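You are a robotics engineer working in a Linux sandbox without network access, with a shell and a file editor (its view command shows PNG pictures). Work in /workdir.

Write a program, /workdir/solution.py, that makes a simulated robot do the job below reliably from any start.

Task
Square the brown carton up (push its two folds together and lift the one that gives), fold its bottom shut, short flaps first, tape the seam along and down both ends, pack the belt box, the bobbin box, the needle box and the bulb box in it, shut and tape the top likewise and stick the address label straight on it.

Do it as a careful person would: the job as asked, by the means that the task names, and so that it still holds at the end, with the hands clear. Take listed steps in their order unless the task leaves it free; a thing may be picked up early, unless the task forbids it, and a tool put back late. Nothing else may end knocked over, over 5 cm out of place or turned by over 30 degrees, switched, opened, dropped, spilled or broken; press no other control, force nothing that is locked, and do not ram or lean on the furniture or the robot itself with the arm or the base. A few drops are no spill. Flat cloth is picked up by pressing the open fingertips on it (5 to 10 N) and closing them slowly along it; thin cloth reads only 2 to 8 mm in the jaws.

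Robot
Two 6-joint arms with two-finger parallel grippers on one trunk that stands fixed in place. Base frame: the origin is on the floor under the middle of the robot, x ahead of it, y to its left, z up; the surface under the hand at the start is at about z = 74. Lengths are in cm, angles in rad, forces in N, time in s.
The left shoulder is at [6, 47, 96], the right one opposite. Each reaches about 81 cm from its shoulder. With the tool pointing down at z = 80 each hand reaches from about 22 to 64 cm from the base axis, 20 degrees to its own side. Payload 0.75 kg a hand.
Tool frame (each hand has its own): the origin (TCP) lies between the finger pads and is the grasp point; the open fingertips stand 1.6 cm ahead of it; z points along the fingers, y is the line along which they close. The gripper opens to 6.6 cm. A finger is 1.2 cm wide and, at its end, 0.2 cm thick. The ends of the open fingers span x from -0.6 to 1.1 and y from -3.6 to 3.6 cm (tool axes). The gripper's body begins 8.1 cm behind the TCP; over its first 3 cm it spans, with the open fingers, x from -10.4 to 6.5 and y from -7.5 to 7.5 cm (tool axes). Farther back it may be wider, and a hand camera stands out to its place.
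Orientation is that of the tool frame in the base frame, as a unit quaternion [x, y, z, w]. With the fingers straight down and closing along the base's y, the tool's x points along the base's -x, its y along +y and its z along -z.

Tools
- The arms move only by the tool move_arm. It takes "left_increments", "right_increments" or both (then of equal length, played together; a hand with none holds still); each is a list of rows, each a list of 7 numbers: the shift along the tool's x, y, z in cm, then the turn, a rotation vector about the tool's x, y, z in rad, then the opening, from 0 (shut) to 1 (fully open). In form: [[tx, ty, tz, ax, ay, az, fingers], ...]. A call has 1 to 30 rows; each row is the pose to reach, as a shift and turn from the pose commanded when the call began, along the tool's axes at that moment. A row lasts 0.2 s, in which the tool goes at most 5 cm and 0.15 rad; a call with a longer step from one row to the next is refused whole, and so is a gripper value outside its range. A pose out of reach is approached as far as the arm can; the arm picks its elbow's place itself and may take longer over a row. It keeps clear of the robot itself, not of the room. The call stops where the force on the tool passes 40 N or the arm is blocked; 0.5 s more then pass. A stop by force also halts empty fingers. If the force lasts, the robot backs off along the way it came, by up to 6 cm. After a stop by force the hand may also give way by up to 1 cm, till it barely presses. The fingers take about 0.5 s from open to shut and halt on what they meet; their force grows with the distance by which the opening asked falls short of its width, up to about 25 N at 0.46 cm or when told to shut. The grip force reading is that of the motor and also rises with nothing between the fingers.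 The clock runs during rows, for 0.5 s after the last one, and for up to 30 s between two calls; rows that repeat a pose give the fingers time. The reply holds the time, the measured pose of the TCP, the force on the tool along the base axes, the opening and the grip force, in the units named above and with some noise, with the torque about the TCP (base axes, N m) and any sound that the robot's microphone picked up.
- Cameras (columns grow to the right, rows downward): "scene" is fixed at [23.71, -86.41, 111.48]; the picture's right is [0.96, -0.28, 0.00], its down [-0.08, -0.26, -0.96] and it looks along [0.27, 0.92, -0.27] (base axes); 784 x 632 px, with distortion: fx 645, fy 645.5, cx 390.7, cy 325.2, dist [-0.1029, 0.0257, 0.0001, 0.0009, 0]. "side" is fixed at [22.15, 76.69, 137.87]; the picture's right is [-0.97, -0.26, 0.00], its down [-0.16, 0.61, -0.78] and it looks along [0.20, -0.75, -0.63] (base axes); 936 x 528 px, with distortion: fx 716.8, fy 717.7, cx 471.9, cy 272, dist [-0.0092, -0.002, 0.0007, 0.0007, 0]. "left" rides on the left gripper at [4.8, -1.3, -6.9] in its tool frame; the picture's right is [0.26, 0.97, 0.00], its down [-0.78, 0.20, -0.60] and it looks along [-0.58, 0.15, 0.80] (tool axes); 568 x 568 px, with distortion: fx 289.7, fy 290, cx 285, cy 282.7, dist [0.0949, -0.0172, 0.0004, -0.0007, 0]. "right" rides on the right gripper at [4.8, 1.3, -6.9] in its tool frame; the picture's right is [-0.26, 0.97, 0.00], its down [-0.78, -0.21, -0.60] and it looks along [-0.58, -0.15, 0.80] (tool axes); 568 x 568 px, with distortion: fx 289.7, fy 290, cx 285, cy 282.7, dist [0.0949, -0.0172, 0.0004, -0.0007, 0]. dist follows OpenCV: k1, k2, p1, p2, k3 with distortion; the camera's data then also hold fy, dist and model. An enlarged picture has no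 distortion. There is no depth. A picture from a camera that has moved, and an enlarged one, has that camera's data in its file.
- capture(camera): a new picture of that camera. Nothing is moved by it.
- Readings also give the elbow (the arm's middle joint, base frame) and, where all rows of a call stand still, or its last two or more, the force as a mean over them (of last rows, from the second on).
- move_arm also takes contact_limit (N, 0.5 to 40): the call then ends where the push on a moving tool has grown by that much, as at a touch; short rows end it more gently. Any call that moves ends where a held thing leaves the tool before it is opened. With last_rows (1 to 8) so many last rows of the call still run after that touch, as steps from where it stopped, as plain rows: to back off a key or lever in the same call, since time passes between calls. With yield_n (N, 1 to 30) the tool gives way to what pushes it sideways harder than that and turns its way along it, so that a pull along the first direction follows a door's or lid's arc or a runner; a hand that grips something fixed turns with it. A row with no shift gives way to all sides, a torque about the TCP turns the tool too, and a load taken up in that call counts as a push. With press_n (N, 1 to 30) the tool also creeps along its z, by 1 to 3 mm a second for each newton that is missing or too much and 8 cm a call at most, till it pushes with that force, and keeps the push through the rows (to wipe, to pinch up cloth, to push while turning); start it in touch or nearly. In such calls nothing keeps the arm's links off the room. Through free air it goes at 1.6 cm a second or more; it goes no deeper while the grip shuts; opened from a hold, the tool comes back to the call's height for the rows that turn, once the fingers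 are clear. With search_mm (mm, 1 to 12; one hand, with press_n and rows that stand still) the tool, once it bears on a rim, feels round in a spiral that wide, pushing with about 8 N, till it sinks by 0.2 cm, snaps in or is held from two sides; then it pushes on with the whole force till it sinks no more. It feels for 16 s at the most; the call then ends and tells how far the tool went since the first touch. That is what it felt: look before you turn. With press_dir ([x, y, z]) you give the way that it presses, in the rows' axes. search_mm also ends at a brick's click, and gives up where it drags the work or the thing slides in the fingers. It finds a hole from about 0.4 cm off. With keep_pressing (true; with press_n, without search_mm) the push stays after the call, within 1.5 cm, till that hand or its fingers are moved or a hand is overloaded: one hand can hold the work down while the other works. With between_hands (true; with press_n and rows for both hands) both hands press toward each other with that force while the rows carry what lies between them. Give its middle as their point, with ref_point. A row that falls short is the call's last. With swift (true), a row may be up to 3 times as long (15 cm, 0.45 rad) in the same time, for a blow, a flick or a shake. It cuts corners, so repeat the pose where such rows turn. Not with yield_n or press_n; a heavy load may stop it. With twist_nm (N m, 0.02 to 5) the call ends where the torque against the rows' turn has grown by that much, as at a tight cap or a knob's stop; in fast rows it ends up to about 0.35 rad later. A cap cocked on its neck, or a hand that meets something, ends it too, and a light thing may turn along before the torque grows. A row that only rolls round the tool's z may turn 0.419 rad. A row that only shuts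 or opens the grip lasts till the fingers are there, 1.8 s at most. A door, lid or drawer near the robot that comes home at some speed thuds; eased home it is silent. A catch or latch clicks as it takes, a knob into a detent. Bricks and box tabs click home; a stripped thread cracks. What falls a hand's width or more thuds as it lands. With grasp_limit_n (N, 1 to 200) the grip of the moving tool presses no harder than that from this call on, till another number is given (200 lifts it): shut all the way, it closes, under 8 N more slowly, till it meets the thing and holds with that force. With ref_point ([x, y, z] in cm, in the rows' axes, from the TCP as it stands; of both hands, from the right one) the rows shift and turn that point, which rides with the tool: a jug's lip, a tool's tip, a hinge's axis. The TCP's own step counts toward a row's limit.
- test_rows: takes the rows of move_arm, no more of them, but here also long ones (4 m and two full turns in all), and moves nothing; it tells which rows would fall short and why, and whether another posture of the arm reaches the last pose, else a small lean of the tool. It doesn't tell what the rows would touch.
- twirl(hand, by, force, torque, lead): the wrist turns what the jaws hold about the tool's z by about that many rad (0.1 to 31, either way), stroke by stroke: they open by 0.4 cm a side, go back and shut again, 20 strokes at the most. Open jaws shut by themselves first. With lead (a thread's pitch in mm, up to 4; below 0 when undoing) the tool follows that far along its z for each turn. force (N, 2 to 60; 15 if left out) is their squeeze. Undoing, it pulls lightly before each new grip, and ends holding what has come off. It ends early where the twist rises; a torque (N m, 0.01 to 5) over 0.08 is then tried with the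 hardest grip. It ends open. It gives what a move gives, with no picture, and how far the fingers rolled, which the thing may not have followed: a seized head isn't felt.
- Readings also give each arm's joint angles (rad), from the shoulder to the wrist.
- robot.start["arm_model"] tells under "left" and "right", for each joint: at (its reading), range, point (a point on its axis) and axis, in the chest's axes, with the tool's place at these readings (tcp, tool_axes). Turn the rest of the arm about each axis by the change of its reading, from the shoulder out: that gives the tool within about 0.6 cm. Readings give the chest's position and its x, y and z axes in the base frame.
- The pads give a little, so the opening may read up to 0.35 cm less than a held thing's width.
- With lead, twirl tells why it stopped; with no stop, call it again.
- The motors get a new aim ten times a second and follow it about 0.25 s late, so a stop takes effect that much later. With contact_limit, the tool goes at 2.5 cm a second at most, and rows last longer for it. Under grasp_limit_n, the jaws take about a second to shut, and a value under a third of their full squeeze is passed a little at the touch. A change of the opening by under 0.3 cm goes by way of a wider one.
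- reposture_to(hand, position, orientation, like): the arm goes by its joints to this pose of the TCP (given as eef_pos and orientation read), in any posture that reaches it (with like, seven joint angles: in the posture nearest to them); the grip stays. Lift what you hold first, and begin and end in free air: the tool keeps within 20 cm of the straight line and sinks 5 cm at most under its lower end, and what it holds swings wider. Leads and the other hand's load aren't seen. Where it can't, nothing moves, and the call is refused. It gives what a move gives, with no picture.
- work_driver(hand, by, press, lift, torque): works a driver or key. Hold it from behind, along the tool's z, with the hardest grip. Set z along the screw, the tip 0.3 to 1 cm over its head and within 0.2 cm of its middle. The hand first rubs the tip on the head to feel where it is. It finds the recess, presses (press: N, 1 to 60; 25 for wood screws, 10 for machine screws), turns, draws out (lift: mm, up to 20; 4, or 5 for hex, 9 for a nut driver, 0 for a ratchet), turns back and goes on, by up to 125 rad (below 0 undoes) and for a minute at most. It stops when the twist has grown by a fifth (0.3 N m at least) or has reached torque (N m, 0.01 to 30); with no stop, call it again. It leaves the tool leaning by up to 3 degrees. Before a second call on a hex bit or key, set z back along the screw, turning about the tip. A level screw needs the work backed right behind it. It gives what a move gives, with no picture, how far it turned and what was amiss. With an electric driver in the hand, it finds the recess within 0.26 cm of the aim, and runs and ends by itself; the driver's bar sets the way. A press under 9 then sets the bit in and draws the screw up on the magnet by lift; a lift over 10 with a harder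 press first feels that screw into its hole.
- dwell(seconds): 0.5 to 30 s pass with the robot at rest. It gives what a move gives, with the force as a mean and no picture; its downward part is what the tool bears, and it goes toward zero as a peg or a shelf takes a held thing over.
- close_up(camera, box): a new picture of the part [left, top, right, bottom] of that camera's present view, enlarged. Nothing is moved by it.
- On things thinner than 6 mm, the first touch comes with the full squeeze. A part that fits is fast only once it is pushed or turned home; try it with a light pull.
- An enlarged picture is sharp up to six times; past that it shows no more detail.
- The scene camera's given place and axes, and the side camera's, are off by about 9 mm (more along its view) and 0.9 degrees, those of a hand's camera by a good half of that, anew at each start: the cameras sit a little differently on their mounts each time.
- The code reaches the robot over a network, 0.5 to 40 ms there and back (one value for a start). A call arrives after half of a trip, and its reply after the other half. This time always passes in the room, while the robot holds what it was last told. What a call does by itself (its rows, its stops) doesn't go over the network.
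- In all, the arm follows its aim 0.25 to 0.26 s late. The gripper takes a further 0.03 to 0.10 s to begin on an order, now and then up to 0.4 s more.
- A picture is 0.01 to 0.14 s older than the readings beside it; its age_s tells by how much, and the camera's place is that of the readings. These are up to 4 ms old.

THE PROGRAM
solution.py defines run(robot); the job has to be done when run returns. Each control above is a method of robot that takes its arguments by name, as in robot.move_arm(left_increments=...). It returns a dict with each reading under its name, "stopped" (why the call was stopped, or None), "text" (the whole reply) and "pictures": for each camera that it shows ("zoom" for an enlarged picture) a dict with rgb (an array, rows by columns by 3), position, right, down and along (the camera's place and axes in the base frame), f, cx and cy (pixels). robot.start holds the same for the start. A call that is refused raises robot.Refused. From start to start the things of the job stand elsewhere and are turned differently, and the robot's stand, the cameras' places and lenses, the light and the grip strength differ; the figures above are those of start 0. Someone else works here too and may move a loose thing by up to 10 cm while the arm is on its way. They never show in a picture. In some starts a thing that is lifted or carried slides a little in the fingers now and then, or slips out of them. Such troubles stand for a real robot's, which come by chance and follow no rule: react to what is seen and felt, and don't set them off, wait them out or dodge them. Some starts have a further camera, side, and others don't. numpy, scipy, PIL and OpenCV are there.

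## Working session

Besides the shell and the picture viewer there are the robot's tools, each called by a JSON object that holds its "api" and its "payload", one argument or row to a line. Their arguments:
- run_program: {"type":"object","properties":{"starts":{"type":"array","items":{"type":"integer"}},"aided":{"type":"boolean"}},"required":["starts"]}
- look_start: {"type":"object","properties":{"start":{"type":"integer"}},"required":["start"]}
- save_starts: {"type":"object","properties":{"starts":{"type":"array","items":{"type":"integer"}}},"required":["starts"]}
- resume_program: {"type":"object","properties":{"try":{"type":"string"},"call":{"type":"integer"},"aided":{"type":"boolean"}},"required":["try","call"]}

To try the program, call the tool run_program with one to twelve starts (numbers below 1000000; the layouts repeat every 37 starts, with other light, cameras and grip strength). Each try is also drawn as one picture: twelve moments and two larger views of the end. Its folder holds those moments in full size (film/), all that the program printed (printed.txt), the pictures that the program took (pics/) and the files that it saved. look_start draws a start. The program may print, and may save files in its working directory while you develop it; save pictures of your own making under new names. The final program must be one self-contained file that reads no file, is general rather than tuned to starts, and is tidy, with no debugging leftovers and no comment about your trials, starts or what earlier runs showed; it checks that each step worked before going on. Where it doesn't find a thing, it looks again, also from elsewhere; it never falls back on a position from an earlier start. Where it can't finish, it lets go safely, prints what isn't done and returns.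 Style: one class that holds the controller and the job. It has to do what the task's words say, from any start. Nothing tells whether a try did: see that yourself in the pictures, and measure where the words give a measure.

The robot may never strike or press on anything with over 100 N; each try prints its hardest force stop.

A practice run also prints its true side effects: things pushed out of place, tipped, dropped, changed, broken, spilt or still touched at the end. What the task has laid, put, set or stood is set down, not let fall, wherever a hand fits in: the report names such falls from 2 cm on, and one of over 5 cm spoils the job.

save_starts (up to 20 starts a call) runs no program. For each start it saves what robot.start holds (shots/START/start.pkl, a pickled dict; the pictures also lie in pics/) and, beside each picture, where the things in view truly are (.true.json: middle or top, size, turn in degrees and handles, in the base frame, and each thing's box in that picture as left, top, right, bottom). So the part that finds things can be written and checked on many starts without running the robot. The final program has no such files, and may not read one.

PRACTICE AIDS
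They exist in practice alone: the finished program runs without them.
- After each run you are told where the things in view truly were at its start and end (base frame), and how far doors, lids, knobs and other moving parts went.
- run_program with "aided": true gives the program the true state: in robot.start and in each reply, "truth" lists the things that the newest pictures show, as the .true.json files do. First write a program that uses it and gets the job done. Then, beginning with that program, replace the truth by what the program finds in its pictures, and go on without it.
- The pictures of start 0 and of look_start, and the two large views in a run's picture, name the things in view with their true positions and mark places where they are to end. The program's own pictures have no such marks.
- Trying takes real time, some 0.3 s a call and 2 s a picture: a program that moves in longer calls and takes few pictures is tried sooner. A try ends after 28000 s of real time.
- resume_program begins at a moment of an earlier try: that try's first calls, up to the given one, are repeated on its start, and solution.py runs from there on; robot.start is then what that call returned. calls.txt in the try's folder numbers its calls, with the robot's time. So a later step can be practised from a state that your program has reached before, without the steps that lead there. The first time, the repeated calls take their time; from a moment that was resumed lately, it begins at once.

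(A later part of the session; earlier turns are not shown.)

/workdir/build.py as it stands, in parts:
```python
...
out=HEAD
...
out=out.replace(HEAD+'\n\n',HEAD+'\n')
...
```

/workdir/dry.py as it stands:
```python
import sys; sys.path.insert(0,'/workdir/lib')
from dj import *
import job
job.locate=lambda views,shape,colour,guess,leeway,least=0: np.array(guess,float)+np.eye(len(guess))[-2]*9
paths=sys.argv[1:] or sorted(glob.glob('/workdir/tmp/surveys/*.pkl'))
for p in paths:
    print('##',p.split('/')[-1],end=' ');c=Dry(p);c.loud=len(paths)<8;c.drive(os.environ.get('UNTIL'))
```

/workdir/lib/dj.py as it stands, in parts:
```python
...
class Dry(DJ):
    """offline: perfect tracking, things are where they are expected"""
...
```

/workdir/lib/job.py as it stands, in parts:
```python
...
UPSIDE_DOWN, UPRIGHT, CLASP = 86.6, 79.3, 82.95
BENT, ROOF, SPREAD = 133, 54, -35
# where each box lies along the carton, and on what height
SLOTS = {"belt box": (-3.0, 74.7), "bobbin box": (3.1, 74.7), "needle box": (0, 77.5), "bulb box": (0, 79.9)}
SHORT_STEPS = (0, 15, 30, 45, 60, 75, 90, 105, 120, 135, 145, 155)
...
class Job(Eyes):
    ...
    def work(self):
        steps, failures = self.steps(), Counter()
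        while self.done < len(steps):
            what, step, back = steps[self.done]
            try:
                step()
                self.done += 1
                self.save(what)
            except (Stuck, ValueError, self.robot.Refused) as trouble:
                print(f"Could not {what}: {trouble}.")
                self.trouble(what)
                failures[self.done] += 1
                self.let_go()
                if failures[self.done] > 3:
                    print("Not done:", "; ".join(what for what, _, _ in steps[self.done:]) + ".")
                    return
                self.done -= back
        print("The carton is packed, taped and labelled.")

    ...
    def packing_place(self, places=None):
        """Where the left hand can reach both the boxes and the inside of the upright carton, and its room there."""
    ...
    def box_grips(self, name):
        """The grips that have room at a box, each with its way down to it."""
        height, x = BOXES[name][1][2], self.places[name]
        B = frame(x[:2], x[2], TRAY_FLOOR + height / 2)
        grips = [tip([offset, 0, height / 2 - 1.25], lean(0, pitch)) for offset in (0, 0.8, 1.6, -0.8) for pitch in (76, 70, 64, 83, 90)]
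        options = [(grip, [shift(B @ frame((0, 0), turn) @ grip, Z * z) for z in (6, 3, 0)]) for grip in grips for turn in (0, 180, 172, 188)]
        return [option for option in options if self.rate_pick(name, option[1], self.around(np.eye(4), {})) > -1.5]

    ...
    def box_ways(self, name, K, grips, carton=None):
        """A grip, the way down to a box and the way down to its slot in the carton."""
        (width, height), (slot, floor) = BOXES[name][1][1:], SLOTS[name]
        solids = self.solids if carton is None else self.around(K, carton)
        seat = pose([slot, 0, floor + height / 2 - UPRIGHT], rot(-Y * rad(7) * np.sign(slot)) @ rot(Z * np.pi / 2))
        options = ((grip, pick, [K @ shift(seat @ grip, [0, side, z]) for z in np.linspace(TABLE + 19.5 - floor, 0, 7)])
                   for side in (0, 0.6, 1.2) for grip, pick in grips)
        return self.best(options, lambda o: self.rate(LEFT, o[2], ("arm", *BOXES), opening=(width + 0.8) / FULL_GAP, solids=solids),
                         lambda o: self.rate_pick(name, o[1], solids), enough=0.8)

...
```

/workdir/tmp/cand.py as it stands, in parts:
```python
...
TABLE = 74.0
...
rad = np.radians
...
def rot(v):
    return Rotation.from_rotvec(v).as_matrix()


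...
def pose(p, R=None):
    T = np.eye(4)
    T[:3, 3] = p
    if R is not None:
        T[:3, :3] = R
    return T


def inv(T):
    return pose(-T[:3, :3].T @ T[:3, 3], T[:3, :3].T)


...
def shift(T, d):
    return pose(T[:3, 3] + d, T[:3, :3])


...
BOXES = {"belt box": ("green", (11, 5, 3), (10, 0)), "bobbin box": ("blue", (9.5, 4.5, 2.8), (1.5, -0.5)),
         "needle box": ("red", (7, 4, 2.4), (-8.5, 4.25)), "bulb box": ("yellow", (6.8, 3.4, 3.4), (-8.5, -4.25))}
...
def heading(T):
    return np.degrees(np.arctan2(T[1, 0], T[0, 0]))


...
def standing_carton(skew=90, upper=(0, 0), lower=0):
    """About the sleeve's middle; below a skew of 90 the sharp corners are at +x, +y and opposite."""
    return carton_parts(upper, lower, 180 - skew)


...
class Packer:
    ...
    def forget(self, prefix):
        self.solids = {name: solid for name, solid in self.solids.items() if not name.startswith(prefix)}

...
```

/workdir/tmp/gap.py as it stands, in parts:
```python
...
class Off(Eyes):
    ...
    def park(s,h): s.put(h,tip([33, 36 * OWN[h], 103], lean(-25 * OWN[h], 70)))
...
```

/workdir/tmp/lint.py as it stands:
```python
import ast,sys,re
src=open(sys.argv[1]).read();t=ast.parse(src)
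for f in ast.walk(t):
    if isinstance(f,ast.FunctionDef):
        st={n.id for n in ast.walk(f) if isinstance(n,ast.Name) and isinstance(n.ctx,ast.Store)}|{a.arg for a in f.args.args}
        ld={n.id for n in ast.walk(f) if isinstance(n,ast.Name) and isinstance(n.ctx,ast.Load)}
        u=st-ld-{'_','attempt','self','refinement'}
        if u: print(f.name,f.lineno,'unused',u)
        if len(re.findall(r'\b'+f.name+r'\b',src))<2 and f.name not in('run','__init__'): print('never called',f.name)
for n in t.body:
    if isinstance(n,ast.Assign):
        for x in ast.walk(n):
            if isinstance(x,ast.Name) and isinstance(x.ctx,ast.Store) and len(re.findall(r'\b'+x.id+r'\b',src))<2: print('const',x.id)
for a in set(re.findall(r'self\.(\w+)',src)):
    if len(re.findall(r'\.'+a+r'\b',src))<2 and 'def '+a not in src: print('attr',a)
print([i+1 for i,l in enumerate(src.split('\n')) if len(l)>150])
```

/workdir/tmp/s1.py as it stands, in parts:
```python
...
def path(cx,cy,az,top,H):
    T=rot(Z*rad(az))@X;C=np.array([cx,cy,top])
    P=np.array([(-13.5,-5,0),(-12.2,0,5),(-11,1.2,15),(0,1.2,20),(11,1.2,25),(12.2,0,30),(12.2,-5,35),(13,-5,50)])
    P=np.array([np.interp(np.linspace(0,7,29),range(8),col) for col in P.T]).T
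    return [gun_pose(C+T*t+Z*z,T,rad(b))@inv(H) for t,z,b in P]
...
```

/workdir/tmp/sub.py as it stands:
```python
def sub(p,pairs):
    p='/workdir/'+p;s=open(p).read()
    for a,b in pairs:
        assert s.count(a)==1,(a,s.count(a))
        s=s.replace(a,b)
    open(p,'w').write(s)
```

```bash
cd /workdir && for n in 112_start38 113_start43 114_start49 115_start54 116_start63 114_start52 116_start60; do echo $n; sed 's/.*png//' tmp/gap_$n.txt | tail -4; done; grep -n "def hand_spheres" -A22 lib/core.py; grep -n "def move" -A48 lib/core.py; grep -n "def creep" -A16 lib/core.py
```

```text
112_start38
 K [ 35.73  -1.68 185.59] tip [-3.24  2.95 15.41] [-2.73  1.47 -1.29]
 K [ 35.83  -1.71 185.4 ] tip [ 2.89  2.86 15.24] [-4.34  1.39  1.45] [2.76 1.2  0.17]
 K [ 35.8   -1.7  185.12] tip [-0.25  0.12 14.77] [-3.83  1.3   1.43] None [ 0.15 -0.18  0.08]
 K [ 35.82  -1.79 184.99] tip [-0.16  0.1  15.93] [-3.85  1.33  1.57] None None [ 0.25 -0.11 -0.26]
113_start43
 K [ 35.32  -1.9  185.66] tip [-2.91  2.5  15.41] [-2.63  0.8  -1.44]
 K [ 35.36  -1.77 185.07] tip [ 2.86  2.88 15.36] [-4.29  0.97 -2.38] [2.72 1.21 0.35]
 K [ 35.27  -1.8  184.17] tip [-0.21 -0.07 14.61] [-3.94  0.73 -2.12] [2.66 1.19 2.13] [0.06 0.06 1.19]
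 K [ 35.17  -1.87 183.54] tip [-0.4  -0.28 15.97] [-4.02  0.78 -1.27] [4.43 1.36 2.91] None [-0.06  0.26  1.38]
114_start49
 K [ 35.93  -2.04 185.39] tip [-3.31  2.4  15.71] [-3.13  1.06 -1.93]
 K [ 35.93  -2.01 185.3 ] tip [ 3.16  2.74 15.48] [-4.36  0.9   5.37] [2.79 1.26 0.45]
 K [ 36.    -2.01 185.44] tip [-0.28 -0.29 15.24] [-3.77  0.7   4.84] [2.99 1.13 0.88] [ 0.09  0.12 -0.83]
 K [ 36.02  -2.02 185.32] tip [-0.31 -0.3  15.95] [-3.79  0.97  5.07] None None [-0.13  0.16  0.38]
115_start54
 K [ 36.55  -4.98 181.44] tip [-3.41  2.81 15.48] [-3.    2.07 -4.2 ]
 K [ 36.59  -4.98 181.01] tip [ 2.84  2.86 15.74] [-4.37  2.13  0.24] [ 2.79  1.64 -0.63]
 K [ 36.61  -5.   181.13] tip [-0.37  1.94 15.12] [-3.87  2.11 -0.32] None [-0.08  0.7  -1.48]
 K [ 36.59  -5.01 180.96] tip [-0.09  0.1  15.77] [-3.88  2.12 -0.45] None None [ 0.27  0.17 -0.27]
116_start63
 K [ 35.85  -5.65 181.6 ] tip [-3.24  2.58 15.38] [-2.77  0.39 -1.32]
 K [ 35.95  -5.64 181.1 ] tip [ 3.04  2.62 15.55] [-4.14  0.56 -2.41] [3.   0.58 0.1 ]
 K [ 35.93  -5.7  181.34] tip [-0.39  1.84 14.84] [-3.79  0.55 -3.42] None [-0.12 -0.08 -2.08]
 K [ 35.89  -5.7  180.98] tip [-0.21  0.12 16.26] [-3.83  0.47 -2.74] None None [0.3  0.41 0.77]
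114_start52
 K [ 35.85  -1.68 185.33] tip [-3.11  2.46 15.88] [-2.66  1.17 -2.05]
 K [ 36.41  -1.71 184.44] tip [ 3.67  2.58 15.5 ] [-2.82  1.18  0.3 ] [ 3.64  1.2  -0.87]
 K [ 36.46  -1.73 184.78] tip [-0.08 -0.39 14.99] [-2.78  1.05 -0.95] [3.33 1.09 0.09] [0.18 0.03 0.05]
 K [ 36.47  -1.75 184.87] tip [-0.15 -0.38 16.22] [-2.77  1.15 -0.93] None None [ 0.32  0.09 -0.03]
116_start60
 K [ 35.5   -1.82 185.43] tip [-3.17  1.83 15.4 ] [-2.75  0.58  0.12]
 K [ 36.19  -1.79 184.96] tip [ 3.97  2.93 15.6 ] [-2.84  0.45  1.08] [ 3.98  0.78 -1.16]
 K [ 36.16  -1.69 185.  ] tip [ 0.04  0.13 15.35] [-2.89  0.56  0.74] [ 3.93  0.9  -0.5 ] [ 0.28  0.17 -0.01]
 K [ 36.2   -1.83 185.41] tip [-0.27 -0.26 16.15] [-2.84  0.61  0.35] None None [ 0.16 -0.23  0.6 ]
119:def hand_spheres(opening):
120-    """Points with radii that outline the gripper, in the tool frame."""
121-    gap = opening * FULL_GAP / 2
122-    spheres = []
123-    for back in (0.0, 1.5, 3.0, 5.0, 6.7):
124-        wide, inner, outer = 0.6 + 0.32 * back, gap + 0.1 * back, gap + 0.2 + 0.38 * back
125-        spheres += grid((-wide, wide), (-outer, -inner, inner, outer), (TIP - back,))
126-    spheres += grid((-2.5, 1.5), np.linspace(-7.5, 7.5, 7), (-7.1, -9.9))
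127-    spheres += grid((4.0, 6.2), (-2.4, 0.0, 2.4), (-6.7, -8.9))
128-    spheres += grid((-11.0, -8.5, -6.0), (-2.7, 0.0, 2.7), (-9.1, -13.7))
129-    spheres += grid((0.0,), (0.0,), (-12.0, -15.0, -18.0, -20.0), 3.4)
130-    return np.array(spheres)
131-
132-
133-def block_distances(points, solids):
134-    """How far points are from each of some blocks, along the first axis of the result."""
135-    T, half = (np.array(part) for part in zip(*solids))
136-    d = np.abs((points.reshape(-1, 3) - T[:, None, :3, 3]) @ T[:, :3, :3]) - half[:, None]
137-    return (np.sqrt((np.maximum(d, 0) ** 2).sum(2)) + np.minimum(d.max(2), 0)).reshape(len(T), *points.shape[:-1])
138-
139-
140-class Arms:
141-    def __init__(self, robot):
403:    def move(self, left=None, right=None, speed=8.0, turn=0.6, hold=0, grip=None, **options):
404-        """Moves the tools on straight lines through true poses; lists for both hands keep in step."""
405-        ways = {h: list(way) if isinstance(way, list) else [way] for h, way in zip(HANDS, (left, right)) if way is not None}
406-        for h, opening in (grip or {}).items():
407-            self.opening[h] = opening
408-            ways.setdefault(h, [self.goal(h)])
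409-        legs = max(len(way) for way in ways.values())
410-        ways = {h: [self.goal(h)] + way + way[-1:] * (legs - len(way)) for h, way in ways.items()}
411-        rows = np.max([[span(a, b, speed, turn) / 0.2 for a, b in zip(way, way[1:])] for way in ways.values()], 0)
412-        marks = np.r_[0, np.cumsum(rows + 1e-6)]
413-        times = np.interp(np.linspace(0, marks[-1], int(np.ceil(marks[-1])) + 1)[1:], marks, np.arange(legs + 1))
414-        for refinement in range(4):
415-            paths = {h: self.follow(h, [blend(way[i], way[i + 1], t - i) for t in times for i in [min(int(t), legs - 1)]], self.aim[h], 2.0)
416-                     for h, way in ways.items()}
417-            if any(Q is None for Q in paths.values()):
418-                raise Stuck("a hand cannot follow its way")
419-            jumps = np.max([np.abs(np.diff(np.r_[[self.aim[h]], Q], axis=0)).max(1) for h, Q in paths.items()], 0) > 0.3
420-            if not jumps.any():
421-                break
422-            times = np.sort(np.r_[times, ((np.r_[0, times[:-1]] + times) / 2)[jumps]])
423-        else:
424-            raise Stuck("a hand's way twists its wrist")
425-        self.play(paths, hold, **options)
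426-
427-    def travel(self, h, target, opening=None, margin=2.0, ignore=(), pace=1.0):
428-        """Goes through free air to a pose or to joint angles."""
429-        if np.shape(target) == (4, 4):
430-            target = self.ik(h, target)
431-            if self.leeway(h, target) <= 0:
432-                raise Stuck(f"a pose is out of the {h} hand's reach")
433-        if opening is not None:
434-            self.opening[h] = opening
435-        nodes = [self.aim[h]] + self.plan(h, target, margin, ignore)
436-        self.bias[h] = self.bias[h] * 0.5
437-        Q = np.concatenate([np.linspace(a, b, 60) for a, b in zip(nodes, nodes[1:])])
438-        p, R = self.chain(h, Q)[2:]
439-        turned = np.linalg.norm(rotvec(R[:-1].transpose(0, 2, 1) @ R[1:]), axis=1)
440-        cost = np.max([np.linalg.norm(np.diff(p, axis=0), axis=1) / 4.0, turned / 0.135, np.abs(np.diff(Q, axis=0)).max(1) / 0.2], 0)
441-        marks = np.r_[0, np.cumsum(cost / pace + 1e-9)]
442-        times = np.linspace(0, marks[-1], int(np.ceil(marks[-1])) + 1)[1:]
443-        self.play({h: np.array([np.interp(times, marks, column) for column in Q.T]).T})
397:    def creep(self, h, *poses):
398-        """Goes on in short steps, each corrected by the tracking error of the one before."""
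399-        for T in poses:
400-            self.bias[h] = self.bias[h] + np.clip(self.aim[h] - self.joints(h), -0.02, 0.02)
401-            self.move(**{h: T}, speed=3)
402-
403-    def move(self, left=None, right=None, speed=8.0, turn=0.6, hold=0, grip=None, **options):
404-        """Moves the tools on straight lines through true poses; lists for both hands keep in step."""
405-        ways = {h: list(way) if isinstance(way, list) else [way] for h, way in zip(HANDS, (left, right)) if way is not None}
406-        for h, opening in (grip or {}).items():
407-            self.opening[h] = opening
408-            ways.setdefault(h, [self.goal(h)])
409-        legs = max(len(way) for way in ways.values())
410-        ways = {h: [self.goal(h)] + way + way[-1:] * (legs - len(way)) for h, way in ways.items()}
411-        rows = np.max([[span(a, b, speed, turn) / 0.2 for a, b in zip(way, way[1:])] for way in ways.values()], 0)
412-        marks = np.r_[0, np.cumsum(rows + 1e-6)]
413-        times = np.interp(np.linspace(0, marks[-1], int(np.ceil(marks[-1])) + 1)[1:], marks, np.arange(legs + 1))
```

```bash
cd /workdir && python - <<'E'
import sys; sys.path.insert(0,'tmp')
from sub import sub
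sub('lib/job.py',[
('''# where each box lies along the carton, and on what height
SLOTS = {"belt box": (-3.0, 74.7), "bobbin box": (3.1, 74.7), "needle box": (0, 77.5), "bulb box": (0, 79.9)}''',
'''# where each box lies along the carton, on what height, and how far it is turned to bridge the gap beneath it
SLOTS = {"belt box": (-3.0, 74.7, 0), "bobbin box": (3.1, 74.7, 0), "needle box": (0, 77.5, 18), "bulb box": (0, 79.9, 0)}'''),
('''        (width, height), (slot, floor) = BOXES[name][1][1:], SLOTS[name]''','''        (width, height), (slot, floor, turn) = BOXES[name][1][1:], SLOTS[name]'''),
('''        seat = pose([slot, 0, floor + height / 2 - UPRIGHT], rot(-Y * rad(7) * np.sign(slot)) @ rot(Z * np.pi / 2))
        options = ((grip, pick, [K @ shift(seat @ grip, [0, side, z]) for z in np.linspace(TABLE + 19.5 - floor, 0, 7)])
                   for side in (0, 0.6, 1.2) for grip, pick in grips)''',
'''        seats = [pose([slot, side, floor + height / 2 - UPRIGHT], rot(-Y * rad(7) * np.sign(slot)) @ rot(Z * rad(azimuth)))
                 for side in (0, 0.6, 1.2) for azimuth in sorted({90 - turn, 90 + turn})]
        options = ((grip, pick, [K @ shift(seat @ grip, Z * z) for z in np.linspace(TABLE + 19.5 - floor, 0, 7)])
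                   for seat in seats for grip, pick in grips)'''),
('if failures[self.done] > 3:','if failures[self.done] > 5:'),
])
E
cat dryall.sh; ls tmp/dry | head -50 | tr '\n' ' '; cat tmp/dry.py 2>/dev/null | head -20
```

```text
#!/bin/bash
cd /workdir; export OMP_NUM_THREADS=1 OPENBLAS_NUM_THREADS=1
L=${@:-$(ls tmp/surveys | sed 's/.pkl//')}
mkdir -p tmp/dry; echo $L | tr ' ' '\n' | xargs -P2 -I{} sh -c 'python dry.py tmp/surveys/{}.pkl > tmp/dry/{}.txt 2>&1'
for i in $L; do echo "$i $(grep -E 'Could not|   at |Error|tight|real' tmp/dry/$i.txt | tr -s ' ' | tr '\n' '|' | cut -c1-200)"; done
00.txt 00_last.pkl 01.txt 01_last.pkl 02.txt 02_last.pkl 03.txt 03_last.pkl 04.txt 04_last.pkl 05.txt 05_last.pkl 06.txt 06_last.pkl 07.txt 07_last.pkl 08.txt 08_last.pkl 09.txt 09_last.pkl 10.txt 11.txt 12.txt 13.txt 14.txt 15.txt 16.txt 17.txt 17_last.pkl 18.txt 19.txt 19_last.pkl 20.txt 20_last.pkl 21.txt 21_last.pkl 22.txt 23.txt 24.txt 25.txt 26.txt 27.txt 27_last.pkl 28.txt 29.txt 29_last.pkl 30.txt 30_last.pkl 31.txt 32.txt 
```

```bash
cd /workdir && cat dry.py; cat > tmp/yaw.py <<'E'
import sys; sys.path.insert(0,'/workdir/lib')
from dj import *
import job
for n in sys.argv[1:]:
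    c=Dry(f'/workdir/tmp/surveys/{n}.pkl');c.forget('carton');out=[]
    for h in HANDS: c.park(h)
    for turn in(0,18):
        job.SLOTS['needle box']=(0,77.5,turn);t=time.time();K,room=c.packing_place();sp=standing_carton(90,(0,SPREAD),90)
        o,r=c.box_ways('needle box',K,c.box_grips('needle box'),sp)
        out.append(f"{K[:2,3]} {heading(K):.0f} room {room:.2f} needle {r:.2f} yaw {heading(inv(K)@o[2][-1]@inv(o[0])):.0f} {time.time()-t:.1f}s")
    print(n,' | '.join(out),flush=True)
E
export OMP_NUM_THREADS=1; (timeout 100 python tmp/yaw.py 00 01 04 09 17 19 20 25 30 31 > tmp/y1.txt 2>&1 &  timeout 100 python tmp/yaw.py 02 03 05 07 21 27 29 32 33 35 > tmp/y2.txt 2>&1; wait); cat tmp/y1.txt tmp/y2.txt
```

```text
import sys; sys.path.insert(0,'/workdir/lib')
from dj import *
import job
job.locate=lambda views,shape,colour,guess,leeway,least=0: np.array(guess,float)+np.eye(len(guess))[-2]*9
paths=sys.argv[1:] or sorted(glob.glob('/workdir/tmp/surveys/*.pkl'))
for p in paths:
    print('##',p.split('/')[-1],end=' ');c=Dry(p);c.loud=len(paths)<8;c.drive(os.environ.get('UNTIL'))
00 [36. -2.] -175 room 1.00 needle 0.80 yaw 90 1.1s | [36. -2.] -175 room 1.00 needle 0.80 yaw 72 1.1s
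01 [36. -2.] -175 room 1.00 needle 0.80 yaw 90 1.2s | [36. -2.] -175 room 1.00 needle 0.80 yaw 72 1.1s
04 [34. -6.] 175 room 1.00 needle 0.80 yaw 90 9.6s | [34. -6.] 175 room 1.00 needle 0.80 yaw 108 13.2s
09 [32. -8.] 175 room 0.84 needle 0.80 yaw 90 22.9s | [32. -8.] 175 room 0.84 needle 0.80 yaw 108 22.2s
17 [36. -2.] -175 room 1.00 needle 0.80 yaw 90 1.1s | [36. -2.] -175 room 1.00 needle 0.80 yaw 72 1.1s
19 [36. -4.] -175 room 1.00 needle 0.80 yaw 90 2.9s | [36. -4.] -175 room 1.00 needle 0.80 yaw 72 2.8s
02 [34. -6.] -175 room 1.00 needle 0.80 yaw 90 9.6s | [34. -6.] -175 room 1.00 needle 0.80 yaw 108 11.4s
03 [38. -2.] -175 room 1.00 needle 0.80 yaw 90 1.8s | [38. -2.] -175 room 1.00 needle 0.80 yaw 72 1.7s
05 [36. -2.] -175 room 1.00 needle 0.80 yaw 90 1.2s | [36. -2.] -175 room 1.00 needle 0.80 yaw 72 1.3s
07 [34. -6.] 175 room 1.00 needle 0.80 yaw 90 14.5s | [34. -6.] 175 room 1.00 needle 0.80 yaw 108 15.4s
21 [36. -2.] -175 room 1.00 needle 0.80 yaw 90 1.0s | [36. -2.] -175 room 1.00 needle 0.80 yaw 72 1.1s
27 [36. -4.] -175 room 1.00 needle 0.80 yaw 90 2.5s | [36. -4.] -175 room 1.00 needle 0.80 yaw 72 2.5s
29 [36. -2.] -175 room 1.00 needle 0.80 yaw 90 1.2s | [36. -2.] -175 room 1.00 needle 0.80 yaw 72 1.2s
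32 [36. -2.] -175 room 1.00 needle 0.80 yaw 90 1.3s | [36. -2.] -175 room 1.00 needle 0.80 yaw 72 1.2s
33 [36. -2.] -175 room 1.00 needle 0.80 yaw 90 1.2s | [36. -2.] -175 room 1.00 needle 0.80 yaw 72 1.2s
35 [36. -2.] -175 room 1.00 needle 0.80 yaw 90 1.1s | [36. -2.] -175 room 1.00 needle 0.80 yaw 72 1.1s
```

```bash
cd /workdir && python build.py && python tmp/lint.py solution.py && cp solution.py built_v3.py && cp lib/job.py lib/job_v12.py && diff built_v2.py built_v3.py
```

```text
1927 lines, widest 150
[]
369,370c369,370
< # where each box lies along the carton, and on what height
< SLOTS = {"belt box": (-3.0, 74.7), "bobbin box": (3.1, 74.7), "needle box": (0, 77.5), "bulb box": (0, 79.9)}
---
> # where each box lies along the carton, on what height, and how far it is turned to bridge the gap beneath it
> SLOTS = {"belt box": (-3.0, 74.7, 0), "bobbin box": (3.1, 74.7, 0), "needle box": (0, 77.5, 18), "bulb box": (0, 79.9, 0)}
1007c1007
<                 if failures[self.done] > 3:
---
>                 if failures[self.done] > 5:
1773c1773
<         (width, height), (slot, floor) = BOXES[name][1][1:], SLOTS[name]
---
>         (width, height), (slot, floor, turn) = BOXES[name][1][1:], SLOTS[name]
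1775,1777c1775,1778
<         seat = pose([slot, 0, floor + height / 2 - UPRIGHT], rot(-Y * rad(7) * np.sign(slot)) @ rot(Z * np.pi / 2))
<         options = ((grip, pick, [K @ shift(seat @ grip, [0, side, z]) for z in np.linspace(TABLE + 19.5 - floor, 0, 7)])
<                    for side in (0, 0.6, 1.2) for grip, pick in grips)
---
>         seats = [pose([slot, side, floor + height / 2 - UPRIGHT], rot(-Y * rad(7) * np.sign(slot)) @ rot(Z * rad(azimuth)))
>                  for side in (0, 0.6, 1.2) for azimuth in sorted({90 - turn, 90 + turn})]
>         options = ((grip, pick, [K @ shift(seat @ grip, Z * z) for z in np.linspace(TABLE + 19.5 - floor, 0, 7)])
>                    for seat in seats for grip, pick in grips)
```

{"api": "run_program", "payload": {
  "starts": [68,70,71,72,74,78]
}}

```text
start 68: the program ran to its end; ended at 1017 s after 599 calls; force stops 0; side effects: none; picture: runs/120_start68/film.png
truly, at the start (base frame, cm): brown carton middle [48.1, 4.3, 74.2], turned -83.0 degrees; belt box middle [58.5, 30.9, 75.9], turned -87.0 degrees; brown carton inside top [43.7, 3.8, 81.8], turned -83.0 degrees; bobbin box middle [50.0, 30.3, 75.8], turned -92.0 degrees; needle box middle [39.9, 34.8, 75.6], turned -1.0 degrees; bulb box middle [40.0, 26.3, 76.1], turned 4.0 degrees; address label middle [72.6, -21.9, 81.5], turned -90.0 degrees; order tray middle [48.5, 30.7, 74.6], turned -89.0 degrees; brown carton left wall middle [47.7, 7.8, 74.8], turned to 2.0 degrees (shut 90.0, open 0.0); brown carton left bottom flap middle [39.3, 6.8, 74.8], turned to 0.0 degrees (shut 90.0, open 0.0); brown carton left top flap middle [56.2, 8.8, 74.8], turned to 0.0 degrees (shut 90.0, open 0.0); brown carton back bottom flap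 middle [41.0, -11.6, 75.1], turned to 0.0 degrees (shut 90.0, open 0.0); brown carton front bottom flap middle [39.3, 3.3, 74.2], turned to 0.0 degrees (shut 90.0, open 0.0); brown carton right bottom flap middle [41.8, -15.0, 74.4], turned to -0.0 degrees (shut 90.0, open 0.0); brown carton front top flap middle [56.9, 5.3, 74.2], turned to 0.0 degrees (shut 90.0, open 0.0); brown carton back wall middle [49.8, -10.6, 75.1], turned to 178.0 degrees (shut 90.0, open 0.0)
truly, at the end (base frame, cm): brown carton middle [33.9, -17.0, 79.2], turned 147.0 degrees; belt box middle [39.3, -13.8, 76.1], turned -124.0 degrees; brown carton inside top [38.0, -10.6, 74.8], turned 147.0 degrees; bobbin box middle [34.6, -9.5, 76.1], turned 58.0 degrees; needle box middle [37.6, -11.5, 78.7], turned 73.0 degrees; bulb box middle [38.4, -10.8, 81.6], turned -125.0 degrees; address label middle [36.4, -13.2, 84.5], turned -123.0 degrees; brown carton front top flap middle [35.9, -13.8, 84.3], turned to 90.5 degrees (shut 90.0, open 0.0); brown carton left top flap middle [44.2, -14.6, 83.6], turned to 95.3 degrees (shut 90.0, open 0.0); order tray middle [48.5, 30.7, 74.6], turned -89.0 degrees; red tape gun middle [51.0, -34.9, 76.9], turned -1.0 degrees; brown carton left wall middle [47.4, -16.6, 79.2], turned to 89.8 degrees (shut 90.0, open 0.0); brown carton right top flap middle [31.9, -6.5, 83.7], turned to 93.4 degrees (shut 90.0, open 0.0); brown carton back top flap middle [40.1, -7.3, 84.3], turned to 90.4 degrees (shut 90.0, open 0.0); brown carton front bottom flap middle [35.9, -13.8, 74.2], turned to 90.0 degrees (shut 90.0, open 0.0); brown carton left bottom flap middle [44.2, -14.6, 74.5], turned to 89.7 degrees (shut 90.0, open 0.0)
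truly, parts that move: brown carton left wall turns from 90 (shut) to 0 (open) degrees: 2 at the start, 2 to 135 on the way, 89.8 at the end; brown carton left bottom flap turns from 90 (shut) to 0 (open) degrees: 0 at the start, -6.9 to 154 on the way, 89.7 at the end; brown carton left top flap turns from 90 (shut) to 0 (open) degrees: 0 at the start, -0.5 to 156.7 on the way, 95.3 at the end; brown carton back bottom flap turns from 90 (shut) to 0 (open) degrees: 0 at the start, -8.9 to 90.7 on the way, 90 at the end; brown carton front bottom flap turns from 90 (shut) to 0 (open) degrees: 0 at the start, -1.5 to 90.7 on the way, 90 at the end; brown carton right bottom flap turns from 90 (shut) to 0 (open) degrees: -0 at the start, -2.9 to 155.5 on the way, 89.9 at the end; brown carton front top flap turns from 90 (shut) to 0 (open) degrees: 0 at the start, -73.9 to 90.7 on the way, 90.5 at the end; brown carton back wall turns from 90 (shut) to 0 (open) degrees: 178 at the start, 45 to 178 on the way, 90.2 at the end
The carton is packed, taped and labelled.

start 70: the program ran to its end; ended at 1057 s after 601 calls; force stops 0; side effects: none; picture: runs/120_start70/film.png
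truly, at the start (base frame, cm): brown carton middle [39.4, 5.1, 74.2], turned -99.0 degrees; belt box middle [47.8, 32.1, 75.9], turned -86.0 degrees; brown carton inside top [35.0, 5.9, 81.8], turned -99.0 degrees; bobbin box middle [39.3, 31.4, 75.8], turned -91.0 degrees; needle box middle [29.2, 35.8, 75.6], turned 0.0 degrees; bulb box middle [29.4, 27.3, 76.1], turned 5.0 degrees; address label middle [58.8, -21.2, 81.5], turned -85.0 degrees; brown carton back wall middle [37.0, -9.7, 75.1], turned to 178.0 degrees (shut 90.0, open 0.0); brown carton back bottom flap middle [28.2, -8.2, 75.1], turned to 0.0 degrees (shut 90.0, open 0.0); brown carton front bottom flap middle [30.6, 6.6, 74.2], turned to 0.0 degrees (shut 90.0, open 0.0); brown carton left wall middle [39.9, 8.6, 74.8], turned to 2.0 degrees (shut 90.0, open 0.0); brown carton left bottom flap middle [31.6, 10.0, 74.8], turned to 0.0 degrees (shut 90.0, open 0.0); order tray middle [37.8, 31.8, 74.6], turned -88.0 degrees; brown carton right bottom flap middle [28.0, -11.8, 74.4], turned to -0.0 degrees (shut 90.0, open 0.0); brown carton back top flap middle [45.7, -11.1, 75.1], turned to 0.0 degrees (shut 90.0, open 0.0); brown carton front top flap middle [48.1, 3.7, 74.2], turned to 0.0 degrees (shut 90.0, open 0.0)
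truly, at the end (base frame, cm): brown carton middle [30.3, -18.8, 79.2], turned 135.0 degrees; belt box middle [37.1, -15.9, 76.1], turned 46.0 degrees; brown carton inside top [35.8, -13.4, 74.8], turned 135.0 degrees; bobbin box middle [32.3, -11.1, 76.1], turned 44.0 degrees; needle box middle [35.4, -13.1, 78.7], turned -150.0 degrees; bulb box middle [35.6, -13.3, 81.6], turned -133.0 degrees; address label middle [33.2, -15.4, 84.5], turned -135.0 degrees; brown carton front top flap middle [33.0, -16.1, 84.3], turned to 90.5 degrees (shut 90.0, open 0.0); brown carton left top flap middle [40.9, -18.6, 83.6], turned to 95.2 degrees (shut 90.0, open 0.0); order tray middle [37.8, 31.8, 74.6], turned -88.0 degrees; brown carton left wall middle [43.6, -21.3, 79.2], turned to 89.6 degrees (shut 90.0, open 0.0); red tape gun middle [46.3, -38.3, 76.9], turned 2.0 degrees; brown carton back top flap middle [38.5, -10.6, 84.3], turned to 90.4 degrees (shut 90.0, open 0.0); brown carton right top flap middle [30.6, -8.1, 83.7], turned to 93.8 degrees (shut 90.0, open 0.0); brown carton left bottom flap middle [40.9, -18.6, 74.5], turned to 89.7 degrees (shut 90.0, open 0.0); brown carton front bottom flap middle [33.0, -16.1, 74.2], turned to 90.0 degrees (shut 90.0, open 0.0)
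truly, parts that move: brown carton back wall turns from 90 (shut) to 0 (open) degrees: 178 at the start, 45 to 178 on the way, 90.4 at the end; brown carton back bottom flap turns from 90 (shut) to 0 (open) degrees: 0 at the start, -1.9 to 90.7 on the way, 90 at the end; brown carton front bottom flap turns from 90 (shut) to 0 (open) degrees: 0 at the start, -1.4 to 90.7 on the way, 90 at the end; brown carton left wall turns from 90 (shut) to 0 (open) degrees: 2 at the start, 2 to 135 on the way, 89.6 at the end; brown carton left bottom flap turns from 90 (shut) to 0 (open) degrees: 0 at the start, -2 to 154.7 on the way, 89.7 at the end; brown carton right bottom flap turns from 90 (shut) to 0 (open) degrees: -0 at the start, -2 to 148.1 on the way, 89.7 at the end; brown carton back top flap turns from 90 (shut) to 0 (open) degrees: 0 at the start, -69.1 to 90.7 on the way, 90.4 at the end; brown carton front top flap turns from 90 (shut) to 0 (open) degrees: 0 at the start, -71.2 to 90.7 on the way, 90.5 at the end
The carton is packed, taped and labelled.

start 71: the program ran to its end; ended at 1022 s after 623 calls; force stops 0; side effects: none; picture: runs/120_start71/film.png
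truly, at the start (base frame, cm): brown carton middle [43.7, -2.4, 74.2], turned -87.0 degrees; belt box middle [53.5, 25.4, 75.9], turned -97.0 degrees; brown carton inside top [39.2, -2.6, 81.8], turned -87.0 degrees; bobbin box middle [45.1, 26.2, 75.8], turned -102.0 degrees; needle box middle [35.9, 32.3, 75.6], turned -11.0 degrees; bulb box middle [34.6, 23.9, 76.1], turned -6.0 degrees; address label middle [66.3, -27.5, 81.5], turned -83.0 degrees; brown carton back bottom flap middle [35.7, -17.9, 75.1], turned to 0.0 degrees (shut 90.0, open 0.0); brown carton front bottom flap middle [34.8, -2.9, 74.2], turned to 0.0 degrees (shut 90.0, open 0.0); brown carton left bottom flap middle [35.0, 0.6, 74.8], turned to 0.0 degrees (shut 90.0, open 0.0); brown carton back wall middle [44.6, -17.3, 75.1], turned to 178.0 degrees (shut 90.0, open 0.0); brown carton left wall middle [43.5, 1.1, 74.8], turned to 2.0 degrees (shut 90.0, open 0.0); order tray middle [43.7, 26.9, 74.6], turned -99.0 degrees; brown carton back top flap middle [53.5, -16.8, 75.1], turned to 0.0 degrees (shut 90.0, open 0.0); brown carton front top flap middle [52.5, -1.8, 74.2], turned to 0.0 degrees (shut 90.0, open 0.0); brown carton left top flap middle [51.9, 1.7, 74.8], turned to 0.0 degrees (shut 90.0, open 0.0)
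truly, at the end (base frame, cm): brown carton middle [32.7, -16.0, 79.2], turned 138.0 degrees; belt box middle [40.1, -13.1, 76.2], turned -132.0 degrees; brown carton inside top [37.8, -10.3, 74.8], turned 138.0 degrees; bobbin box middle [35.1, -8.8, 76.0], turned 49.0 degrees; needle box middle [38.0, -10.0, 78.7], turned -146.0 degrees; address label middle [35.4, -12.6, 84.5], turned -132.0 degrees; red tape gun middle [42.8, -40.4, 76.9], turned -5.0 degrees; brown carton front top flap middle [35.2, -13.1, 84.3], turned to 90.5 degrees (shut 90.0, open 0.0); brown carton left top flap middle [43.2, -15.2, 83.6], turned to 95.2 degrees (shut 90.0, open 0.0); brown carton left wall middle [46.1, -17.7, 79.2], turned to 89.4 degrees (shut 90.0, open 0.0); order tray middle [43.7, 26.9, 74.6], turned -99.0 degrees; brown carton back top flap middle [40.3, -7.3, 84.3], turned to 90.4 degrees (shut 90.0, open 0.0); brown carton right top flap middle [32.3, -5.3, 83.7], turned to 92.8 degrees (shut 90.0, open 0.0); brown carton left bottom flap middle [43.2, -15.2, 74.5], turned to 89.7 degrees (shut 90.0, open 0.0); brown carton front bottom flap middle [35.2, -13.1, 74.2], turned to 90.0 degrees (shut 90.0, open 0.0); brown carton back wall middle [42.9, -4.4, 79.2], turned to 90.6 degrees (shut 90.0, open 0.0)
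truly, parts that move: brown carton back bottom flap turns from 90 (shut) to 0 (open) degrees: 0 at the start, -7.2 to 90.7 on the way, 90 at the end; brown carton front bottom flap turns from 90 (shut) to 0 (open) degrees: 0 at the start, -0.9 to 90.6 on the way, 90 at the end; brown carton left bottom flap turns from 90 (shut) to 0 (open) degrees: 0 at the start, -2.3 to 153.9 on the way, 89.7 at the end; brown carton back wall turns from 90 (shut) to 0 (open) degrees: 178 at the start, 45 to 178 on the way, 90.6 at the end; brown carton left wall turns from 90 (shut) to 0 (open) degrees: 2 at the start, 2 to 135 on the way, 89.4 at the end; brown carton back top flap turns from 90 (shut) to 0 (open) degrees: 0 at the start, -70.4 to 90.7 on the way, 90.4 at the end; brown carton front top flap turns from 90 (shut) to 0 (open) degrees: 0 at the start, -72.2 to 90.6 on the way, 90.5 at the end; brown carton left top flap turns from 90 (shut) to 0 (open) degrees: 0 at the start, -0.6 to 156.8 on the way, 95.2 at the end
The carton is packed, taped and labelled.

start 72: the program ran to its end; ended at 1042 s after 602 calls; force stops 0; side effects: none; picture: runs/120_start72/film.png
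truly, at the start (base frame, cm): brown carton middle [44.2, 6.9, 74.2], turned -95.0 degrees; belt box middle [51.8, 31.5, 75.9], turned -88.0 degrees; brown carton inside top [39.7, 7.3, 81.8], turned -95.0 degrees; bobbin box middle [43.3, 30.9, 75.8], turned -93.0 degrees; needle box middle [33.3, 35.6, 75.6], turned -2.0 degrees; bulb box middle [33.3, 27.1, 76.1], turned 3.0 degrees; address label middle [62.8, -19.5, 81.5], turned -90.0 degrees; brown carton back bottom flap middle [34.0, -7.3, 75.1], turned to 0.0 degrees (shut 90.0, open 0.0); brown carton right bottom flap middle [34.1, -10.8, 74.4], turned to -0.0 degrees (shut 90.0, open 0.0); brown carton back wall middle [42.9, -8.1, 75.1], turned to 178.0 degrees (shut 90.0, open 0.0); brown carton right wall middle [42.6, -11.6, 74.4], turned to 2.0 degrees (shut 90.0, open 0.0); order tray middle [41.8, 31.4, 74.6], turned -90.0 degrees; brown carton front bottom flap middle [35.3, 7.6, 74.2], turned to 0.0 degrees (shut 90.0, open 0.0); brown carton back top flap middle [51.7, -8.8, 75.1], turned to 0.0 degrees (shut 90.0, open 0.0); brown carton right top flap middle [51.1, -12.3, 74.4], turned to -0.0 degrees (shut 90.0, open 0.0); brown carton left bottom flap middle [36.0, 11.1, 74.8], turned to 0.0 degrees (shut 90.0, open 0.0)
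truly, at the end (base frame, cm): brown carton middle [32.0, -15.8, 79.2], turned 135.0 degrees; belt box middle [39.2, -12.6, 76.1], turned 45.0 degrees; brown carton inside top [37.4, -10.4, 74.8], turned 135.0 degrees; bobbin box middle [34.8, -8.5, 76.0], turned 46.0 degrees; needle box middle [37.7, -10.1, 78.7], turned -148.0 degrees; bulb box middle [37.6, -9.9, 81.6], turned -130.0 degrees; address label middle [34.7, -11.9, 84.5], turned -134.0 degrees; red tape gun middle [43.2, -37.4, 76.9], turned -14.0 degrees; brown carton front top flap middle [34.7, -13.1, 84.3], turned to 90.5 degrees (shut 90.0, open 0.0); brown carton left top flap middle [42.6, -15.6, 83.6], turned to 95.0 degrees (shut 90.0, open 0.0); order tray middle [41.8, 31.4, 74.6], turned -90.0 degrees; brown carton left wall middle [45.3, -18.3, 79.2], turned to 89.5 degrees (shut 90.0, open 0.0); brown carton back top flap middle [40.1, -7.6, 84.3], turned to 90.4 degrees (shut 90.0, open 0.0); brown carton right top flap middle [32.2, -5.1, 83.7], turned to 92.5 degrees (shut 90.0, open 0.0); brown carton left bottom flap middle [42.6, -15.6, 74.5], turned to 89.7 degrees (shut 90.0, open 0.0); brown carton front bottom flap middle [34.7, -13.1, 74.2], turned to 90.0 degrees (shut 90.0, open 0.0)
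truly, parts that move: brown carton back bottom flap turns from 90 (shut) to 0 (open) degrees: 0 at the start, -1.3 to 90.7 on the way, 90 at the end; brown carton right bottom flap turns from 90 (shut) to 0 (open) degrees: -0 at the start, -2 to 153.6 on the way, 89.7 at the end; brown carton back wall turns from 90 (shut) to 0 (open) degrees: 178 at the start, 45 to 178 on the way, 90.5 at the end; brown carton right wall turns from 90 (shut) to 0 (open) degrees: 2 at the start, 2 to 135 on the way, 89.5 at the end; brown carton front bottom flap turns from 90 (shut) to 0 (open) degrees: 0 at the start, -1.3 to 90.6 on the way, 90 at the end; brown carton back top flap turns from 90 (shut) to 0 (open) degrees: 0 at the start, -69.6 to 90.7 on the way, 90.4 at the end; brown carton right top flap turns from 90 (shut) to 0 (open) degrees: -0 at the start, -0 to 151.6 on the way, 92.5 at the end; brown carton left bottom flap turns from 90 (shut) to 0 (open) degrees: 0 at the start, -1.9 to 153.8 on the way, 89.7 at the end
The carton is packed, taped and labelled.

start 74: the program ran to its end; ended at 1005 s after 617 calls; force stops 0; side effects: none; picture: runs/120_start74/film.png
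truly, at the start (base frame, cm): brown carton middle [46.5, 1.4, 74.2], turned -87.0 degrees; belt box middle [52.2, 27.6, 75.9], turned -84.0 degrees; brown carton inside top [42.0, 1.1, 81.8], turned -87.0 degrees; bobbin box middle [43.8, 26.5, 75.8], turned -89.0 degrees; needle box middle [33.5, 30.6, 75.6], turned 2.0 degrees; bulb box middle [34.1, 22.1, 76.1], turned 7.0 degrees; address label middle [67.2, -27.2, 81.5], turned -101.0 degrees; brown carton back bottom flap middle [38.5, -14.1, 75.1], turned to 0.0 degrees (shut 90.0, open 0.0); brown carton front bottom flap middle [37.6, 0.9, 74.2], turned to 0.0 degrees (shut 90.0, open 0.0); brown carton left bottom flap middle [37.8, 4.4, 74.8], turned to 0.0 degrees (shut 90.0, open 0.0); brown carton right bottom flap middle [39.0, -17.6, 74.4], turned to -0.0 degrees (shut 90.0, open 0.0); brown carton back wall middle [47.3, -13.6, 75.1], turned to 178.0 degrees (shut 90.0, open 0.0); order tray middle [42.3, 26.9, 74.6], turned -86.0 degrees; brown carton left wall middle [46.3, 4.9, 74.8], turned to 2.0 degrees (shut 90.0, open 0.0); brown carton right wall middle [47.5, -17.1, 74.4], turned to 2.0 degrees (shut 90.0, open 0.0); brown carton back top flap middle [56.2, -13.1, 75.1], turned to 0.0 degrees (shut 90.0, open 0.0)
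truly, at the end (base frame, cm): brown carton middle [33.7, -14.3, 79.2], turned 141.0 degrees; belt box middle [41.0, -10.5, 76.2], turned -127.0 degrees; brown carton inside top [38.5, -8.3, 74.8], turned 141.0 degrees; bobbin box middle [35.2, -7.0, 76.1], turned 53.0 degrees; needle box middle [38.0, -8.3, 78.7], turned -143.0 degrees; bulb box middle [38.6, -8.5, 81.6], turned -125.0 degrees; address label middle [36.5, -10.6, 84.5], turned -128.0 degrees; red tape gun middle [42.7, -38.2, 76.9], turned -12.0 degrees; brown carton front top flap middle [36.1, -11.3, 84.3], turned to 90.4 degrees (shut 90.0, open 0.0); brown carton left top flap middle [44.2, -12.9, 83.8], turned to 91.1 degrees (shut 90.0, open 0.0); order tray middle [42.3, 26.9, 74.6], turned -86.0 degrees; brown carton left wall middle [47.2, -15.2, 79.2], turned to 89.3 degrees (shut 90.0, open 0.0); brown carton back top flap middle [40.8, -5.2, 84.3], turned to 90.3 degrees (shut 90.0, open 0.0); brown carton right top flap middle [32.7, -3.6, 83.6], turned to 94.2 degrees (shut 90.0, open 0.0); brown carton front bottom flap middle [36.1, -11.3, 74.2], turned to 90.0 degrees (shut 90.0, open 0.0); brown carton left bottom flap middle [44.2, -12.9, 74.5], turned to 89.7 degrees (shut 90.0, open 0.0)
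truly, parts that move: brown carton back bottom flap turns from 90 (shut) to 0 (open) degrees: 0 at the start, -9 to 90.7 on the way, 90 at the end; brown carton front bottom flap turns from 90 (shut) to 0 (open) degrees: 0 at the start, -1.5 to 90.6 on the way, 90 at the end; brown carton left bottom flap turns from 90 (shut) to 0 (open) degrees: 0 at the start, -1.8 to 155.4 on the way, 89.7 at the end; brown carton right bottom flap turns from 90 (shut) to 0 (open) degrees: -0 at the start, -2.1 to 148.4 on the way, 89.7 at the end; brown carton back wall turns from 90 (shut) to 0 (open) degrees: 178 at the start, 45 to 178 on the way, 90.7 at the end; brown carton left wall turns from 90 (shut) to 0 (open) degrees: 2 at the start, 2 to 135 on the way, 89.3 at the end; brown carton right wall turns from 90 (shut) to 0 (open) degrees: 2 at the start, 2 to 135 on the way, 89.3 at the end; brown carton back top flap turns from 90 (shut) to 0 (open) degrees: 0 at the start, -71.7 to 90.7 on the way, 90.3 at the end
The carton is packed, taped and labelled.

start 78: the program ran to its end; ended at 1056 s after 589 calls; force stops 0; side effects: none; picture: runs/120_start78/film.png
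truly, at the start (base frame, cm): brown carton middle [44.6, -8.4, 74.2], turned -91.0 degrees; belt box middle [54.3, 18.9, 75.9], turned -79.0 degrees; brown carton inside top [40.2, -8.3, 81.8], turned -91.0 degrees; bobbin box middle [46.0, 17.1, 75.8], turned -84.0 degrees; needle box middle [35.3, 20.2, 75.6], turned 7.0 degrees; bulb box middle [36.7, 11.8, 76.1], turned 12.0 degrees; address label middle [69.3, -35.8, 81.5], turned -99.0 degrees; brown carton back wall middle [44.3, -23.4, 75.1], turned to 178.0 degrees (shut 90.0, open 0.0); brown carton back bottom flap middle [35.4, -23.2, 75.1], turned to 0.0 degrees (shut 90.0, open 0.0); brown carton right wall middle [44.2, -26.9, 74.4], turned to 2.0 degrees (shut 90.0, open 0.0); brown carton right bottom flap middle [35.7, -26.7, 74.4], turned to -0.0 degrees (shut 90.0, open 0.0); brown carton back top flap middle [53.2, -23.6, 75.1], turned to 0.0 degrees (shut 90.0, open 0.0); brown carton right top flap middle [52.7, -27.1, 74.4], turned to -0.0 degrees (shut 90.0, open 0.0); brown carton front bottom flap middle [35.8, -8.2, 74.2], turned to 0.0 degrees (shut 90.0, open 0.0); brown carton left wall middle [44.7, -4.9, 74.8], turned to 2.0 degrees (shut 90.0, open 0.0); brown carton left bottom flap middle [36.2, -4.7, 74.8], turned to 0.0 degrees (shut 90.0, open 0.0)
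truly, at the end (base frame, cm): brown carton middle [34.5, -17.0, 79.2], turned 148.0 degrees; brown carton inside top [38.6, -10.5, 74.8], turned 148.0 degrees; bobbin box middle [34.6, -8.9, 76.1], turned -122.0 degrees; needle box middle [37.8, -11.2, 78.8], turned -105.0 degrees; bulb box middle [39.0, -9.5, 81.6], turned 53.0 degrees; address label middle [36.8, -12.8, 84.5], turned -122.0 degrees; brown carton front top flap middle [36.5, -13.7, 84.3], turned to 90.5 degrees (shut 90.0, open 0.0); brown carton left top flap middle [44.8, -14.4, 83.6], turned to 95.2 degrees (shut 90.0, open 0.0); brown carton left wall middle [48.0, -16.4, 79.2], turned to 89.7 degrees (shut 90.0, open 0.0); brown carton right top flap middle [32.3, -6.5, 83.7], turned to 92.5 degrees (shut 90.0, open 0.0); brown carton back top flap middle [40.6, -7.1, 84.3], turned to 90.4 degrees (shut 90.0, open 0.0); order tray middle [44.5, 18.2, 74.6], turned -83.0 degrees; brown carton front bottom flap middle [36.5, -13.7, 74.2], turned to 90.0 degrees (shut 90.0, open 0.0); red tape gun middle [51.9, -52.4, 76.9], turned 2.0 degrees; brown carton left bottom flap middle [44.8, -14.3, 74.5], turned to 89.7 degrees (shut 90.0, open 0.0); brown carton right wall middle [29.1, -4.5, 79.2], turned to 89.7 degrees (shut 90.0, open 0.0)
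truly, parts that move: brown carton back wall turns from 90 (shut) to 0 (open) degrees: 178 at the start, 45 to 178 on the way, 90.3 at the end; brown carton back bottom flap turns from 90 (shut) to 0 (open) degrees: 0 at the start, -7.2 to 90.7 on the way, 90 at the end; brown carton right wall turns from 90 (shut) to 0 (open) degrees: 2 at the start, 2 to 135 on the way, 89.7 at the end; brown carton right bottom flap turns from 90 (shut) to 0 (open) degrees: -0 at the start, -2.4 to 154.3 on the way, 89.7 at the end; brown carton back top flap turns from 90 (shut) to 0 (open) degrees: 0 at the start, -70.8 to 90.8 on the way, 90.4 at the end; brown carton right top flap turns from 90 (shut) to 0 (open) degrees: -0 at the start, -0 to 151.2 on the way, 92.5 at the end; brown carton front bottom flap turns from 90 (shut) to 0 (open) degrees: 0 at the start, -1.5 to 90.7 on the way, 90 at the end; brown carton left wall turns from 90 (shut) to 0 (open) degrees: 2 at the start, 2 to 135 on the way, 89.7 at the end
The carton is packed, taped and labelled.
```

```bash
cd /workdir && cat > tmp/ver2.py <<'E'
"""python tmp/ver2.py run : ver.py's montage plus the last look into the packed carton"""
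import sys,glob,re,os,cv2,numpy as np
exec(open('/workdir/tmp/ver.py').read())
M0=cv2.imread('/workdir/tmp/m.png');col=[]
for d in sorted(glob.glob(f'/workdir/runs/{sys.argv[1]}_start*')):
    P=sorted(glob.glob(d+'/pics/*.png'),key=lambda p:int(os.path.basename(p).split('_')[0]));P=[p for p in P if not p.endswith('side.png')]
    s=''.join(p[:-4].split('_')[-1][0] for p in P);m=list(re.finditer(r'srslrl',s))
    im=cv2.imread(P[m[-1].end()+1]) if m else np.zeros((9,9,3),np.uint8)
    col.append(cv2.resize(cv2.convertScaleAbs(np.power(im/255.,.7)*255),(220,220),interpolation=cv2.INTER_AREA))
cv2.imwrite('/workdir/tmp/m.png',np.hstack([M0,np.vstack(col)]))
E
python tmp/ver2.py 120
```

```text
_start68 [('287_', 1, 2), ('578_', 1, 2)]
_start70 [('298_', 1, 2), ('567_', 1, 3)]
_start71 [('318_', 1, 2), ('601_', 1, 2)]
_start72 [('319_', 1, 2), ('576_', 1, 2)]
_start74 [('322_', 1, 2), ('594_', 1, 2)]
_start78 [('308_', 1, 2), ('567_', 1, 2)]
```

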